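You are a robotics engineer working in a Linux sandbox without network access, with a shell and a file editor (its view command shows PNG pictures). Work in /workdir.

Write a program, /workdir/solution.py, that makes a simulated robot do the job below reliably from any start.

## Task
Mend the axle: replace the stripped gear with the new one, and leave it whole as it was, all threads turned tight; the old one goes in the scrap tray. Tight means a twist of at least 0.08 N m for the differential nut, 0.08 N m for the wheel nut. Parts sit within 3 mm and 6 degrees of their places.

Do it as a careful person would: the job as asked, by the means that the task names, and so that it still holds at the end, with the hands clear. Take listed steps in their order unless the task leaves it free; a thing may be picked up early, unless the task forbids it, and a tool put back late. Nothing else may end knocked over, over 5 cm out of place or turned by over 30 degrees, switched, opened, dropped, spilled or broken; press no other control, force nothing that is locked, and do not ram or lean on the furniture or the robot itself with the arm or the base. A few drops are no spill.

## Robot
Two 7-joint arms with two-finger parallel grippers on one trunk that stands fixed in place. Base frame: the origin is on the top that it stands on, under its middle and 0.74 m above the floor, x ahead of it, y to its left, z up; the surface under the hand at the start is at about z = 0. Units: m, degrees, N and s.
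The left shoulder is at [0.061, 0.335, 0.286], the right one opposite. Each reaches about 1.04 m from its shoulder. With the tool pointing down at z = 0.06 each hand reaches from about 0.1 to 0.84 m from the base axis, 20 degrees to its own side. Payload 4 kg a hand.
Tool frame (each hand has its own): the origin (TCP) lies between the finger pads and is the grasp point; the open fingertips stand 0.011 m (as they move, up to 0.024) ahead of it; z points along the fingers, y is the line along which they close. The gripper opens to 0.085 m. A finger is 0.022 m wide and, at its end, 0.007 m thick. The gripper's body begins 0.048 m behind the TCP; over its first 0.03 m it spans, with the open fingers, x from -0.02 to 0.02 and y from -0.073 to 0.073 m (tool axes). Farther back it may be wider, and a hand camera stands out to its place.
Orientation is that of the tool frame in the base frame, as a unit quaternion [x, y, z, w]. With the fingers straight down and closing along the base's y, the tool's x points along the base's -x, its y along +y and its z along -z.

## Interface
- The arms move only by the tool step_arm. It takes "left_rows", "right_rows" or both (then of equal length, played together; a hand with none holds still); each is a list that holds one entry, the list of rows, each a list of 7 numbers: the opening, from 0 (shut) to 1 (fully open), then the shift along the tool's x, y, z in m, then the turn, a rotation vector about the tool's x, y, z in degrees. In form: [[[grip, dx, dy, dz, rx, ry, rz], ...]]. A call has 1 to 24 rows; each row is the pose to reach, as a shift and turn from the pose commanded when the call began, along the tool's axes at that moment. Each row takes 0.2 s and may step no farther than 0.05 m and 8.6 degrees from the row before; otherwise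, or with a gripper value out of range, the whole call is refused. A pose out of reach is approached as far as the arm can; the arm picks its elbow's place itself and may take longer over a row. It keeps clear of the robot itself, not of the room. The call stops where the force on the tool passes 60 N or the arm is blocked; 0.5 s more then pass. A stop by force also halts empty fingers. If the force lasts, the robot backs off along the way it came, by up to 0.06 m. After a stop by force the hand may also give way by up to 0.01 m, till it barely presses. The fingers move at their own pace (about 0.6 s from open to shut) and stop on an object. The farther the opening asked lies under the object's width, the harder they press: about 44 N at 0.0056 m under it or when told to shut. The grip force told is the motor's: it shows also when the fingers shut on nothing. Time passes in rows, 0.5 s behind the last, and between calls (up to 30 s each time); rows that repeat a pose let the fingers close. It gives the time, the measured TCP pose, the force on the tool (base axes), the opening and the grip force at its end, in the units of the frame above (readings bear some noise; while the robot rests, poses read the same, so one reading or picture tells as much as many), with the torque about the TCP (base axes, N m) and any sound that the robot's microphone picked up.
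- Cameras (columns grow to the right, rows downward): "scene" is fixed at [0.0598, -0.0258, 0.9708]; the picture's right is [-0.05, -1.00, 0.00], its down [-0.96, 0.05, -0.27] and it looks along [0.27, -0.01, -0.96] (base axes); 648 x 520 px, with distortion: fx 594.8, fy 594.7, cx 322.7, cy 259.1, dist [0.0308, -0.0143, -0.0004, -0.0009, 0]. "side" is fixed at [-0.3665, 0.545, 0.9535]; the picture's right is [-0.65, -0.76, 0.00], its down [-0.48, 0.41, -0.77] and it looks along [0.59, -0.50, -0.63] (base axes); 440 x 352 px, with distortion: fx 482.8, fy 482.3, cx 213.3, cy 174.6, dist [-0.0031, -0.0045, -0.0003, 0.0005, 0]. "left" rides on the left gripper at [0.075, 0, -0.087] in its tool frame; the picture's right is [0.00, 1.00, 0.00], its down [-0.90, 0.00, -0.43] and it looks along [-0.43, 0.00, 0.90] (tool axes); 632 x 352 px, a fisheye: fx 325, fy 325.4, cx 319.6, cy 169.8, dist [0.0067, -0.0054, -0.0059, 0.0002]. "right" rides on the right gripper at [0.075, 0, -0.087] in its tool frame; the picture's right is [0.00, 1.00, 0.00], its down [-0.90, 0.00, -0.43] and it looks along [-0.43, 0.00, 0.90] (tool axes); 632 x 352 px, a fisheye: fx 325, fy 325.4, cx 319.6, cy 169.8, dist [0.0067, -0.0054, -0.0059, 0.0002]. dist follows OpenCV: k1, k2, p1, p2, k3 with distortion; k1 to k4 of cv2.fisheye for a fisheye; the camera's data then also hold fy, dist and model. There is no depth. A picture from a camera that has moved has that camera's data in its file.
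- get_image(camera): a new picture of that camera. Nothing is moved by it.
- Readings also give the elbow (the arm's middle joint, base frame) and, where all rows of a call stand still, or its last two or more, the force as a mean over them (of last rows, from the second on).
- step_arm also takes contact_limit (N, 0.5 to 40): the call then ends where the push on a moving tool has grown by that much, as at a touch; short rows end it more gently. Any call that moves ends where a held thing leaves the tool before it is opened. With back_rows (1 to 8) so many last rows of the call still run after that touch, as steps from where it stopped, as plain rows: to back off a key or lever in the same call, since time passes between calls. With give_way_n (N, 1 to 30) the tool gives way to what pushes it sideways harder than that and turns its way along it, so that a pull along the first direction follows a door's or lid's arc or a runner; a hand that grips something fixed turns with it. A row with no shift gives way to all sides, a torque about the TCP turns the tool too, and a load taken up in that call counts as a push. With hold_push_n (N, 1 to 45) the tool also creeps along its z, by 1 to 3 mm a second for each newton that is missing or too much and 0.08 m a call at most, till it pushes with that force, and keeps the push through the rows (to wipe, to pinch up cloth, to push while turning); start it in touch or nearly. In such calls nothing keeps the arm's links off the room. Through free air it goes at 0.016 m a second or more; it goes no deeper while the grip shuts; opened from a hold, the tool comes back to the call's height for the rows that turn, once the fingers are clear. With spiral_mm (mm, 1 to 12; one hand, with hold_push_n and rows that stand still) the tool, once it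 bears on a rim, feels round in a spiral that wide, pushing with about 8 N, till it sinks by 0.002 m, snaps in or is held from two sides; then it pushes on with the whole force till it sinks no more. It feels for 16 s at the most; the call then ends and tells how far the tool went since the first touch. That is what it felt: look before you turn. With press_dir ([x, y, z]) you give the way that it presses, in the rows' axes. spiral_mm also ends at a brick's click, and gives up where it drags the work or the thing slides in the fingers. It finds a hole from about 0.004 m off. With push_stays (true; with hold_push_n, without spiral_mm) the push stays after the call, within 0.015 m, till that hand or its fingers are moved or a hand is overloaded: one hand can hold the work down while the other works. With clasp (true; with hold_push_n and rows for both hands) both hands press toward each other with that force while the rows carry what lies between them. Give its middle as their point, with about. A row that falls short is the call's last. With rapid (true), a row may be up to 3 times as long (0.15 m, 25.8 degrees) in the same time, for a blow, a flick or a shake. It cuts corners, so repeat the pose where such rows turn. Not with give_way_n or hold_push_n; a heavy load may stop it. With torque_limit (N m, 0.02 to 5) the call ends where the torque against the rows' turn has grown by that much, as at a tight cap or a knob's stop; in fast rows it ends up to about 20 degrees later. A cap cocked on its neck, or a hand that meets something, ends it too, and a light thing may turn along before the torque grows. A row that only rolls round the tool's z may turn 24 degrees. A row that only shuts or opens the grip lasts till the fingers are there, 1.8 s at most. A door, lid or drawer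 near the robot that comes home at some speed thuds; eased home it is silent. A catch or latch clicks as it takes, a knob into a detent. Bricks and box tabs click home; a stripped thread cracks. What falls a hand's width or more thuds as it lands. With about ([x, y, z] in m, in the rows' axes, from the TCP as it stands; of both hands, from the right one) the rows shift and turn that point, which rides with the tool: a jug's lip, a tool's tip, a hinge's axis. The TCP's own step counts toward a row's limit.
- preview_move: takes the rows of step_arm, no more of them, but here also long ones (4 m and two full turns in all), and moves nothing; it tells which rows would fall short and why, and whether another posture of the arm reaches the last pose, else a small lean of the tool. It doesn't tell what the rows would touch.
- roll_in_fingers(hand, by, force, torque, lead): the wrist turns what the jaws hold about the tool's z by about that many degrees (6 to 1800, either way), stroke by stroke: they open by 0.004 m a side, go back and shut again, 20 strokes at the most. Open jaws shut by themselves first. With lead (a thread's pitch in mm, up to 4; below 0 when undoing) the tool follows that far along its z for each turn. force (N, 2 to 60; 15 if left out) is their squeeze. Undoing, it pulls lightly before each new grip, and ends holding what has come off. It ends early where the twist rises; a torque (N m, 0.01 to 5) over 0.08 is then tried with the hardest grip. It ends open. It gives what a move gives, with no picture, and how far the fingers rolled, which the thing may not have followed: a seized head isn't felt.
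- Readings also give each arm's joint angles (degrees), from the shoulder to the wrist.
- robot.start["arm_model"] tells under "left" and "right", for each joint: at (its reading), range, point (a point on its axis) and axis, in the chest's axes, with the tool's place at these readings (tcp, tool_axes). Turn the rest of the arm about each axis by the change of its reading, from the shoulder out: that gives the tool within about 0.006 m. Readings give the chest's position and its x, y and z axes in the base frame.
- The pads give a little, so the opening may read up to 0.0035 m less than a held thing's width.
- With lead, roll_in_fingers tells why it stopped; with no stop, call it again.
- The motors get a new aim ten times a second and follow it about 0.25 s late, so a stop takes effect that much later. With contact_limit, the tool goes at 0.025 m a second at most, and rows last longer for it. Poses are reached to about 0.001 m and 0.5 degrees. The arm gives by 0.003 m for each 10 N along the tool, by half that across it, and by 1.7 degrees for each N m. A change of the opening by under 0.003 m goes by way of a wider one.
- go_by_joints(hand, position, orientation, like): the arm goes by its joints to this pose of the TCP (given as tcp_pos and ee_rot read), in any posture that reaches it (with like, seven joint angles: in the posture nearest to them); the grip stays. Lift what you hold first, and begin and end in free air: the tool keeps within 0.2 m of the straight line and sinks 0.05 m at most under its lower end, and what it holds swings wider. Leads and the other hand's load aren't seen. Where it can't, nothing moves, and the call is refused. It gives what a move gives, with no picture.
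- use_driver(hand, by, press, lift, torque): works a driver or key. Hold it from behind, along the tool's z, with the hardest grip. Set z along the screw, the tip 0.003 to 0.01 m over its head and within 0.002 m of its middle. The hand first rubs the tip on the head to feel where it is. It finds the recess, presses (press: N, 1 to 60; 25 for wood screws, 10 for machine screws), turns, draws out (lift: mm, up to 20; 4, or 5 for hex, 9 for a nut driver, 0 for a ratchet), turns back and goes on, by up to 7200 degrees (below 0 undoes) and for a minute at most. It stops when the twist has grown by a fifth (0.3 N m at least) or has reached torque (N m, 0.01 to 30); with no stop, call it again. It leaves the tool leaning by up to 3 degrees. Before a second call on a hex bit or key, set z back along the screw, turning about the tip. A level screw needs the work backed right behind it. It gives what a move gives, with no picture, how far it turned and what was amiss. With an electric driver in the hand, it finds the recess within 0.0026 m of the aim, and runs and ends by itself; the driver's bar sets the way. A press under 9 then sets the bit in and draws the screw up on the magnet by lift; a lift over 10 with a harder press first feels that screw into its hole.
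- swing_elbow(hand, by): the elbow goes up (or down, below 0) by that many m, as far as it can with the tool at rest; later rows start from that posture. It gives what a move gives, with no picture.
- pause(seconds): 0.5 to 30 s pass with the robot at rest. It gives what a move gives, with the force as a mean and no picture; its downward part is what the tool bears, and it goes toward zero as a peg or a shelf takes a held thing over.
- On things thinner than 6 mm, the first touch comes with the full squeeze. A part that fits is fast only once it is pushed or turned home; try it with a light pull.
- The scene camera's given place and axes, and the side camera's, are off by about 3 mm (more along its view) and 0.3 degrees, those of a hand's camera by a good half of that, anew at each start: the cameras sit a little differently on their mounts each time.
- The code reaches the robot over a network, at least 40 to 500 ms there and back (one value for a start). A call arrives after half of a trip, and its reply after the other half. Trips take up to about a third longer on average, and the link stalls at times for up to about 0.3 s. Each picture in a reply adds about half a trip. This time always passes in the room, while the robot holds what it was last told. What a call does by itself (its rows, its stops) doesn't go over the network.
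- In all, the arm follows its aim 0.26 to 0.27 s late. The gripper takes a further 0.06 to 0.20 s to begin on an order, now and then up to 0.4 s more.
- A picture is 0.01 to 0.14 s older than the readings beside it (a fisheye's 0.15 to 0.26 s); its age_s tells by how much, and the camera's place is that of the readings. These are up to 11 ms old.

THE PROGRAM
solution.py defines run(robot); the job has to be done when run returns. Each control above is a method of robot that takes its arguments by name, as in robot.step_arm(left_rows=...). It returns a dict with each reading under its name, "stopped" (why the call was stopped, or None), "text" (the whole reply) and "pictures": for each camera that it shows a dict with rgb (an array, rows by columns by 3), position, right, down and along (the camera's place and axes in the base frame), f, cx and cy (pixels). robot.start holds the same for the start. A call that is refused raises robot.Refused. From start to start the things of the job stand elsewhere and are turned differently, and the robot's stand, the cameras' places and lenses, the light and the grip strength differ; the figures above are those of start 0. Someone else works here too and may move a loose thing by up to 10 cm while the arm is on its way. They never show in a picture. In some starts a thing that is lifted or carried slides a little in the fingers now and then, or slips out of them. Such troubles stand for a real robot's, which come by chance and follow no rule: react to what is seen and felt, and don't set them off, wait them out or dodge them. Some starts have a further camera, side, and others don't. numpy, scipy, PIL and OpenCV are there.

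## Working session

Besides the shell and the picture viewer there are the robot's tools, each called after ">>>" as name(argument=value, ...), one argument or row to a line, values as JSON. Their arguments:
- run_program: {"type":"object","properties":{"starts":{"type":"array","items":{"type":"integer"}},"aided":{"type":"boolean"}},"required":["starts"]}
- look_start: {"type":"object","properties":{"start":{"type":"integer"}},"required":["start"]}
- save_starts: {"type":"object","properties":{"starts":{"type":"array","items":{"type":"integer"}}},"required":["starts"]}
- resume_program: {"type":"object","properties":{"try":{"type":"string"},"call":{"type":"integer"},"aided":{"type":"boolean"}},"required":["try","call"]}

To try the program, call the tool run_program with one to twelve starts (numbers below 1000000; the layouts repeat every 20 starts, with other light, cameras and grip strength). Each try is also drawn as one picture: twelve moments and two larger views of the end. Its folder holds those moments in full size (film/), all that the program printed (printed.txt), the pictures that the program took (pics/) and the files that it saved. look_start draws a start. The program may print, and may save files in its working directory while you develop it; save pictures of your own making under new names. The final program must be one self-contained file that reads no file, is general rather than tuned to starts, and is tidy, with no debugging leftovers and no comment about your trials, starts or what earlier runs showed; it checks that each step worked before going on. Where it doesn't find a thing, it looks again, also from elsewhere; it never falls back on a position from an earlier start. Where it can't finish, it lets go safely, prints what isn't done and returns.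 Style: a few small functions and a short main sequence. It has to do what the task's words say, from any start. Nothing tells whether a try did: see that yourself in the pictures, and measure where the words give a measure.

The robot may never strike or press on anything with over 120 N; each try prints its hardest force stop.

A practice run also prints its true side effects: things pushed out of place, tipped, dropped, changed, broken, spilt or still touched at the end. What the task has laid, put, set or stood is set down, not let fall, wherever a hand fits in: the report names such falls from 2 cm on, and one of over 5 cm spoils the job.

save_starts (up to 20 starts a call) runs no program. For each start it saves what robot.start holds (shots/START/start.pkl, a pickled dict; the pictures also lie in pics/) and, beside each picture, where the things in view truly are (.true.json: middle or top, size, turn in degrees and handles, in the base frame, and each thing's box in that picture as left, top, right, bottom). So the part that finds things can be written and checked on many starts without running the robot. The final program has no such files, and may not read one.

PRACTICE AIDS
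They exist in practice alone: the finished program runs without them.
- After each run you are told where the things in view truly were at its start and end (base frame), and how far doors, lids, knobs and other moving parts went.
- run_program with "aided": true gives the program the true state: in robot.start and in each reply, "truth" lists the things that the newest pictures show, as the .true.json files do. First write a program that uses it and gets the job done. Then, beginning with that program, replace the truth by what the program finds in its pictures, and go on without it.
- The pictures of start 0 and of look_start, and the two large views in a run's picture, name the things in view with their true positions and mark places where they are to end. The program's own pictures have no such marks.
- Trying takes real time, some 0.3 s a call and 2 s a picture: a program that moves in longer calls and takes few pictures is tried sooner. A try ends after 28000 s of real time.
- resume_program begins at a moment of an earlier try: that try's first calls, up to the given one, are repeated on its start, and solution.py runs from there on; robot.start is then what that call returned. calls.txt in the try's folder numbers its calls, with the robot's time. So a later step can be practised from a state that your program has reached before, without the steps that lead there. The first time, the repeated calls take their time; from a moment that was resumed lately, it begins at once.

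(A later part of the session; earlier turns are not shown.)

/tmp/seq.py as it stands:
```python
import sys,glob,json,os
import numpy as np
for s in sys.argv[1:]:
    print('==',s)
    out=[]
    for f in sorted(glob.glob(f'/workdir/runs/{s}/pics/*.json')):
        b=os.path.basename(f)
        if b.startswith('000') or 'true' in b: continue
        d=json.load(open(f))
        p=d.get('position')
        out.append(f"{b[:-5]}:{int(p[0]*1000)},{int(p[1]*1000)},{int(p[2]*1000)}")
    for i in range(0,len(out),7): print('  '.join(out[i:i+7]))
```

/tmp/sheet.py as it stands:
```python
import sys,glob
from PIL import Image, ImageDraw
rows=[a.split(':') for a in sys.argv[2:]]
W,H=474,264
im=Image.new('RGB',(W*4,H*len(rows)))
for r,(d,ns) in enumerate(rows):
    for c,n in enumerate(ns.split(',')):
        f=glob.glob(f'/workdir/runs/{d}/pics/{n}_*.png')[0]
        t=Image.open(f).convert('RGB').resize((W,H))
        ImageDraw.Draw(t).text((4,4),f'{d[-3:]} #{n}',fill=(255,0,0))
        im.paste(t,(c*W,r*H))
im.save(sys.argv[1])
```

```bash
cd /workdir; for d in runs/042*; do echo "$d images=$(grep -c get_image $d/calls.txt) joints=$(grep -c go_by_joints $d/calls.txt)"; done; python3 /tmp/seq.py $(for d in runs/042*; do [ $(grep -c get_image $d/calls.txt) -gt 57 ] && basename $d; done)
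```

```text
runs/042_start224 images=60 joints=7
runs/042_start225 images=58 joints=7
runs/042_start226 images=63 joints=23
runs/042_start227 images=60 joints=15
runs/042_start228 images=57 joints=7
runs/042_start229 images=60 joints=7
runs/042_start230 images=60 joints=7
runs/042_start231 images=62 joints=7
runs/042_start232 images=57 joints=15
runs/042_start233 images=57 joints=7
runs/042_start234 images=57 joints=15
runs/042_start235 images=57 joints=15
== 042_start224
009_right:365,0,417  013_right:216,75,250  016_right:346,2,251  026_left:343,86,251  030_left:223,-3,252  034_left:458,40,359  036_left:458,40,359
040_left:215,80,255  079_left:447,41,256  085_left:448,40,162  088_left:357,39,255  101_left:448,-24,256  107_left:445,-23,193  111_left:216,78,254
145_left:447,97,257  150_left:448,95,158  153_left:357,38,255  166_left:448,146,255  172_left:449,144,160  175_left:357,42,256  189_left:481,61,255
194_left:483,61,156  197_left:358,41,255  210_left:446,-107,255  216_left:446,-108,167  219_left:357,41,256  229_left:331,-103,255  235_left:327,-104,162
238_left:328,-106,255  240_left:372,205,256  243_left:374,207,159  252_left:358,41,255  263_left:357,40,256  265_left:446,-108,255  268_left:448,-108,155
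277_left:359,41,256  287_left:358,40,255  289_left:485,62,255  292_left:484,61,146  295_left:482,61,256  297_left:527,-12,253  301_left:389,-49,147
312_left:358,41,256  318_left:359,41,255  320_left:448,146,256  323_left:450,145,152  334_left:357,40,256  342_left:358,41,255  344_left:449,96,256
347_left:449,95,149  359_left:266,113,255  399_left:333,-15,255  401_left:446,-22,253  404_left:448,-21,184  413_left:358,41,255  421_left:359,41,256
423_left:448,41,255  426_left:446,42,151  437_left:267,114,254  476_left:338,-10,256
== 042_start225
009_right:364,-1,417  013_right:216,80,250  016_right:345,2,252  026_left:342,84,252  030_left:222,-5,251  034_left:456,39,357  036_left:456,39,358
040_left:217,74,256  075_left:448,40,255  081_left:446,39,162  084_left:356,40,257  097_left:447,103,257  103_left:447,104,193  107_left:216,76,256
139_left:446,-14,256  144_left:447,-15,158  147_left:357,40,255  158_left:448,-64,255  164_left:447,-65,160  167_left:357,40,255  180_left:481,19,255
185_left:482,20,155  188_left:357,40,252  201_left:446,190,255  203_left:447,190,255  209_left:448,187,165  212_left:356,38,254  226_left:336,-107,255
231_left:335,-109,161  234_left:335,-108,255  236_left:371,205,253  239_left:372,205,161  252_left:357,37,257  264_left:356,39,256  266_left:448,189,255
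269_left:446,188,156  279_left:357,40,256  286_left:358,38,255  288_left:483,19,253  291_left:482,20,144  299_left:357,39,254  309_left:357,39,255
311_left:446,-66,255  314_left:448,-66,150  324_left:357,39,255  331_left:357,39,255  333_left:447,-15,256  336_left:445,-16,148  349_left:265,113,256
388_left:339,-7,254  390_left:446,103,255  393_left:446,101,184  403_left:357,40,256  411_left:355,38,256  413_left:416,38,254  416_left:416,38,154
427_left:266,112,256  459_left:356,27,256
== 042_start226
009_right:364,0,417  013_right:166,70,251  016_right:301,7,250  026_left:296,76,252  030_left:167,4,250  034_left:410,40,355  036_left:407,40,357
040_left:170,86,257  075_left:398,43,255  081_left:397,42,161  084_left:308,41,255  097_left:398,-24,256  103_left:398,-25,194  107_left:172,86,255
138_left:398,98,256  143_left:396,96,159  147_left:307,39,254  158_left:396,147,256  164_left:398,148,160  167_left:306,38,254  180_left:432,63,256
185_left:432,61,156  188_left:308,41,256  201_left:399,-113,256  207_left:397,-113,166  210_left:306,41,256  225_left:299,-88,255  230_left:299,-89,161
233_left:299,-88,256  241_right:322,208,256  244_right:323,207,161  262_left:308,41,255  265_left:280,-16,256  268_left:281,99,256  271_left:409,40,359
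279_right:328,163,255  283_right:246,240,148  295_right:306,41,254  306_right:308,40,255  314_left:397,-116,256  317_left:395,-110,155  328_left:309,39,255
337_left:308,41,255  339_left:436,61,256  342_left:434,63,146  351_left:305,41,256  361_left:308,40,255  363_left:397,147,257  366_left:401,147,149
374_left:307,41,255  385_left:308,41,255  387_left:399,97,256  390_left:396,97,149  401_left:225,114,256  441_left:280,-16,256  444_left:399,-23,255
447_left:399,-23,184  456_left:308,40,255  466_left:306,40,255  468_left:399,39,256  471_left:398,43,152  482_left:224,114,255  522_left:286,-12,257
== 042_start227
009_right:365,0,417  013_right:164,73,250  016_right:300,11,251  026_left:298,78,252  030_left:169,3,252  034_left:408,42,357  036_left:407,41,358
040_left:171,83,256  073_left:399,40,254  079_left:398,40,161  083_left:308,40,256  096_left:398,-24,255  102_left:397,-24,194  106_left:174,84,256
137_left:398,90,254  142_left:398,91,159  146_left:310,40,255  158_left:398,141,256  164_left:397,140,161  167_left:309,38,256  178_left:434,61,256
183_left:433,61,156  187_left:308,41,256  198_left:398,-108,254  204_left:398,-108,166  207_left:310,41,255  219_left:300,-139,256  224_left:299,-142,162
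227_left:298,-142,256  235_right:324,208,254  238_right:324,205,160  247_right:308,39,255  255_right:308,41,256  263_left:400,-108,256  266_left:398,-108,156
269_left:397,-107,256  271_left:415,-197,256  274_left:393,-250,155  285_left:306,41,256  292_left:308,39,255  294_left:432,58,256  298_left:432,62,145
308_left:309,41,256  315_left:309,40,255  317_left:399,140,255  321_left:398,141,150  331_left:308,40,254  341_left:309,40,255  343_left:399,91,254
347_left:398,91,148  356_left:226,117,256  399_left:276,-21,255  402_left:399,-20,256  405_left:399,-25,183  417_left:309,40,255  427_left:308,40,256
429_left:397,40,254  432_left:397,41,151  442_left:225,114,257  485_left:275,-21,256
== 042_start229
009_right:365,0,416  011_right:274,-1,418  014_right:375,-159,417  016_right:374,161,417  020_right:272,86,253  024_right:395,-2,250  034_left:388,91,253
038_left:277,-9,251  042_left:507,40,358  044_left:507,40,358  048_left:264,71,255  085_left:497,46,256  091_left:498,44,162  094_left:408,42,256
110_left:498,110,257  116_left:499,111,194  120_left:262,70,256  151_left:542,36,255  156_left:543,36,158  160_left:406,41,256  170_left:497,199,258
176_left:498,200,160  179_left:409,42,255  194_left:533,195,254  199_left:532,196,155  203_left:407,43,255  219_left:500,248,256  224_left:499,251,165
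227_left:408,39,256  239_left:491,-83,257  244_left:490,-83,163  248_left:490,-85,255  250_left:423,205,256  253_left:423,205,159  263_left:406,42,255
272_left:407,41,255  274_left:501,252,254  277_left:497,248,157  291_left:406,39,254  299_left:408,40,256  302_left:533,195,254  305_left:533,197,145
314_left:410,41,255  323_left:409,40,255  325_left:494,203,254  328_left:497,198,150  339_left:406,40,257  349_left:408,39,256  351_left:545,37,255
354_left:544,36,148  365_left:309,113,256  408_left:392,-5,255  410_left:499,109,258  413_left:499,110,184  424_left:409,41,256  433_left:408,41,255
435_left:498,45,256  438_left:498,46,150  448_left:309,111,256  488_left:388,-11,255
== 042_start230
009_right:365,0,418  013_right:221,34,251  016_right:346,-48,251  026_left:346,30,252  030_left:220,-51,252  034_left:458,-10,358  036_left:458,-10,358
040_left:220,30,256  074_left:447,-10,255  080_left:448,-10,161  083_left:358,-10,256  096_left:447,54,256  102_left:447,54,194  106_left:220,31,255
136_left:477,-55,255  142_left:478,-56,158  145_left:357,-10,256  156_left:447,140,255  161_left:447,139,162  164_left:358,-10,255  175_left:483,134,255
180_left:483,134,156  184_left:358,-12,255  195_left:448,189,254  201_left:447,190,166  204_left:357,-10,256  215_left:479,-151,255  220_left:478,-152,161
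223_left:479,-152,254  225_left:370,155,257  228_left:372,153,161  237_left:359,-10,255  244_left:359,-10,255  246_left:448,190,255  249_left:448,190,156
258_left:358,-10,255  268_left:358,-11,255  271_left:485,133,256  274_left:483,134,146  282_left:358,-11,254  289_left:358,-11,255  292_left:447,141,256
295_left:448,141,151  303_left:357,-10,256  312_left:358,-11,255  314_left:478,-55,256  318_left:480,-56,148  321_left:479,-56,255  323_left:535,-68,254
327_left:386,-84,149  339_left:272,64,255  370_left:357,-18,255  372_left:446,54,256  375_left:447,54,183  384_left:358,-10,255  390_left:358,-11,254
392_left:449,-11,255  395_left:448,-10,152  405_left:271,64,256  437_left:354,-34,255
== 042_start231
009_right:364,0,417  013_right:220,31,250  016_right:344,-51,251  026_left:346,30,250  030_left:219,-51,252  034_left:457,-9,359  036_left:457,-9,358
040_left:218,30,255  074_left:448,-10,255  080_left:446,-9,160  083_left:358,-9,255  098_left:447,-74,256  104_left:449,-76,193  109_left:219,30,254
138_left:446,44,255  144_left:448,45,160  147_left:356,-10,254  159_left:447,95,256  164_left:447,96,160  167_left:358,-11,256  179_left:483,8,255
184_left:484,8,156  188_left:358,-9,254  202_left:482,69,254  207_left:483,70,165  210_left:357,-9,255  222_left:359,-223,255  227_left:360,-228,162
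230_left:361,-227,255  233_left:373,158,254  236_left:372,154,160  248_left:357,-10,255  258_left:359,-11,254  260_left:485,69,257  263_left:481,70,156
276_left:357,-11,254  283_left:358,-9,256  285_left:482,9,257  289_left:483,9,145  299_left:358,-11,254  305_left:357,-10,256  307_left:449,95,256
311_left:448,94,149  322_left:358,-10,255  329_left:357,-11,256  331_left:448,43,258  335_left:448,43,149  344_left:272,64,254  379_left:355,-25,256
381_left:447,-74,258  384_left:449,-73,182  392_left:359,-10,255  400_left:359,-10,256  402_left:446,-7,254  405_left:447,-10,151  417_left:270,63,256
421_left:448,-11,255  426_left:449,-9,162  429_left:447,-12,255  432_left:448,-9,151  442_left:272,63,255  475_left:355,-26,255
```

View /workdir/runs/042_start226/film.png

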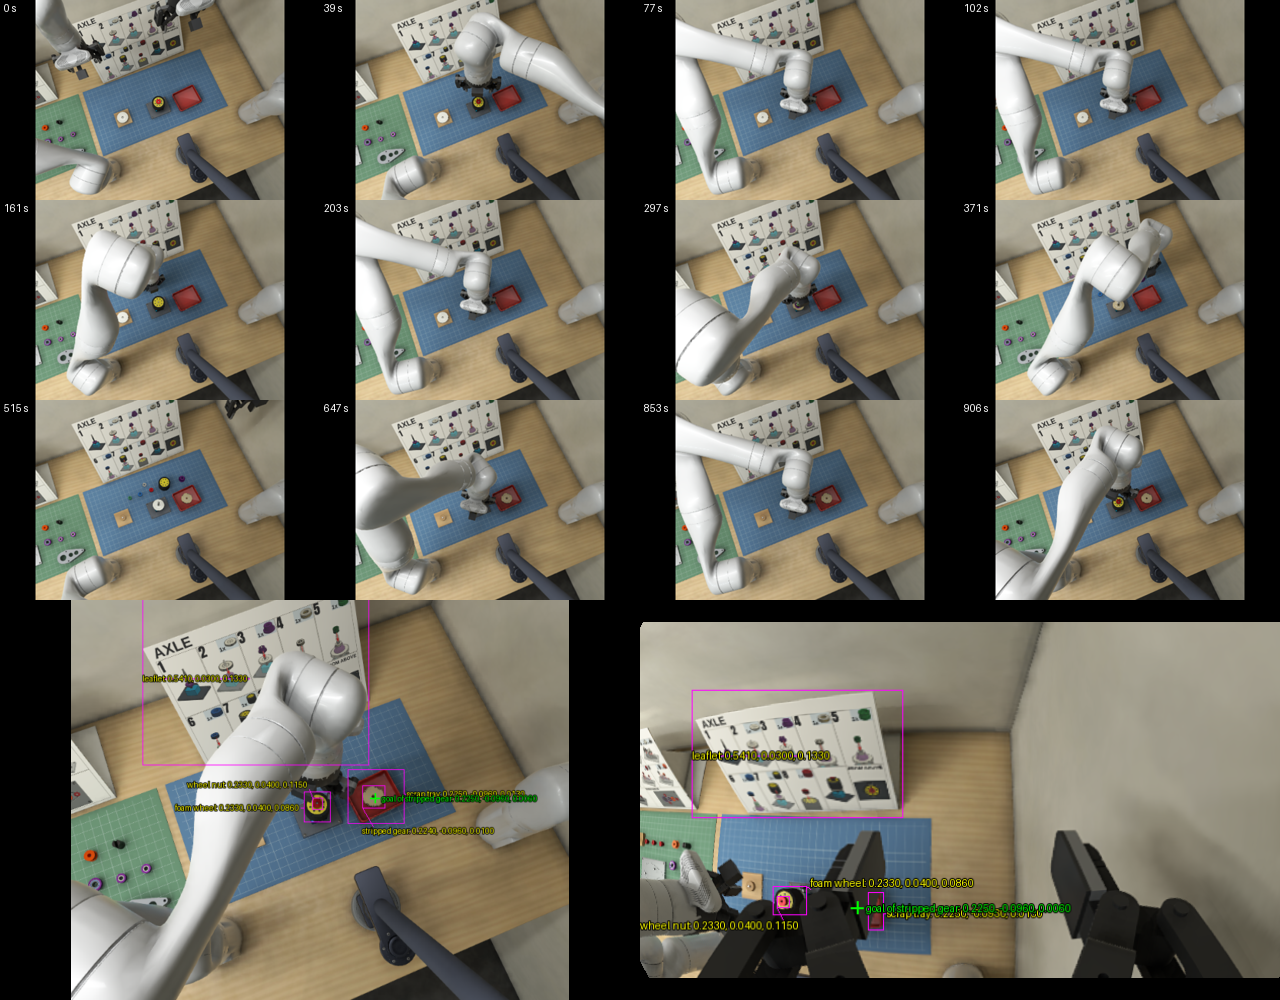

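```bash
cd /workdir; python3 /tmp/sheet.py /tmp/extra042.png 042_start226:244,262,271,283 042_start231:405,417,426,442 042_start224:289,292,295,297 042_start227:263,266,269,271 042_start230:314,318,321,323; cmp solution.py runs/042_start235/solution.py && echo "solution.py is the file of the last run"; python3 -m pyflakes solution.py; grep -nE 'open\(|truth|pickle|import ' solution.py
```

```text
solution.py is the file of the last run
5:import cv2
6:import numpy as np
7:from scipy.spatial.transform import Rotation as Rot
python3.13: No module named pyflakes
```

View /tmp/extra042.png

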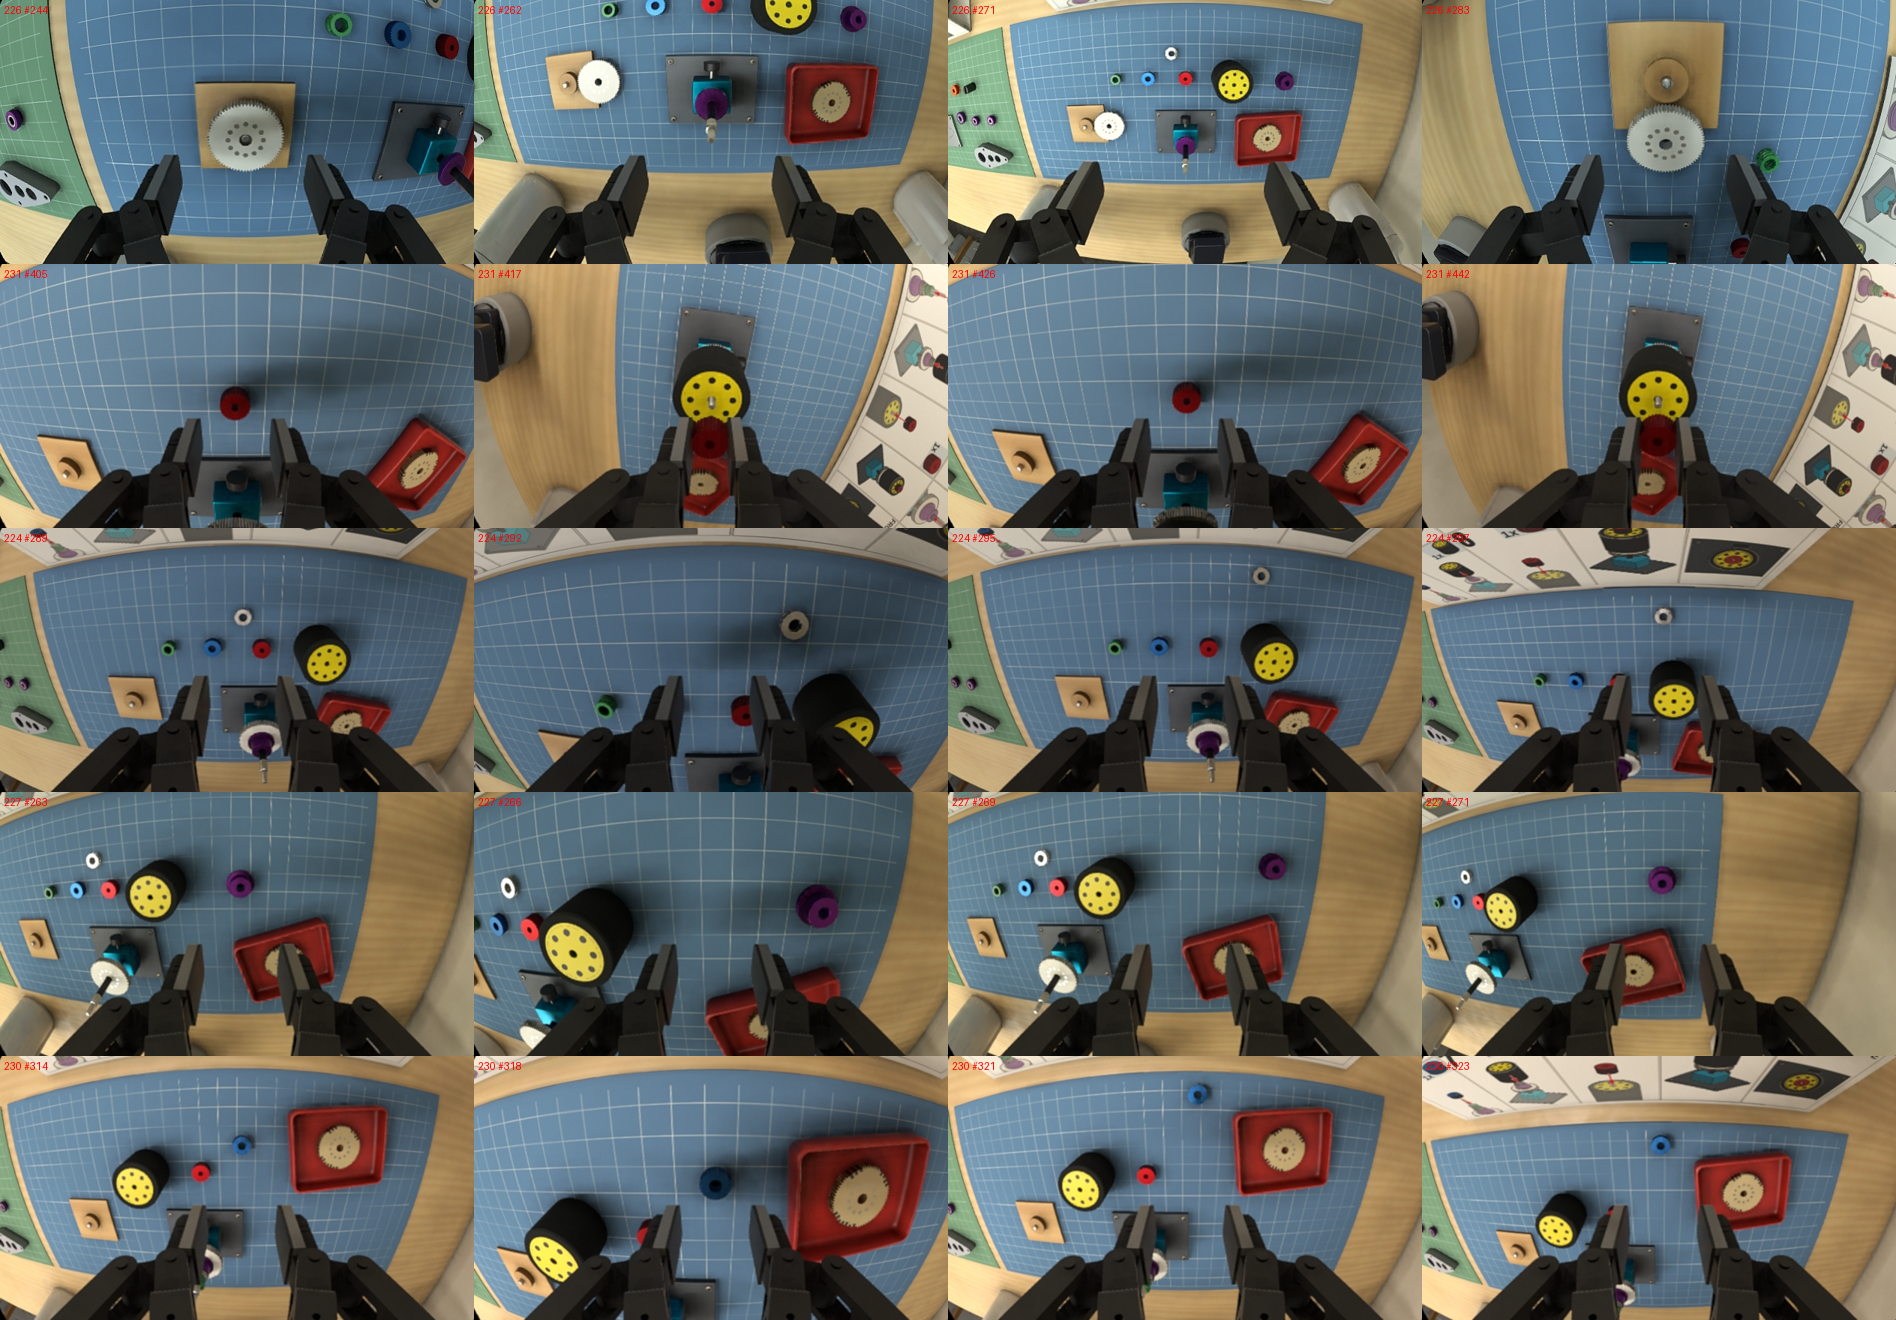

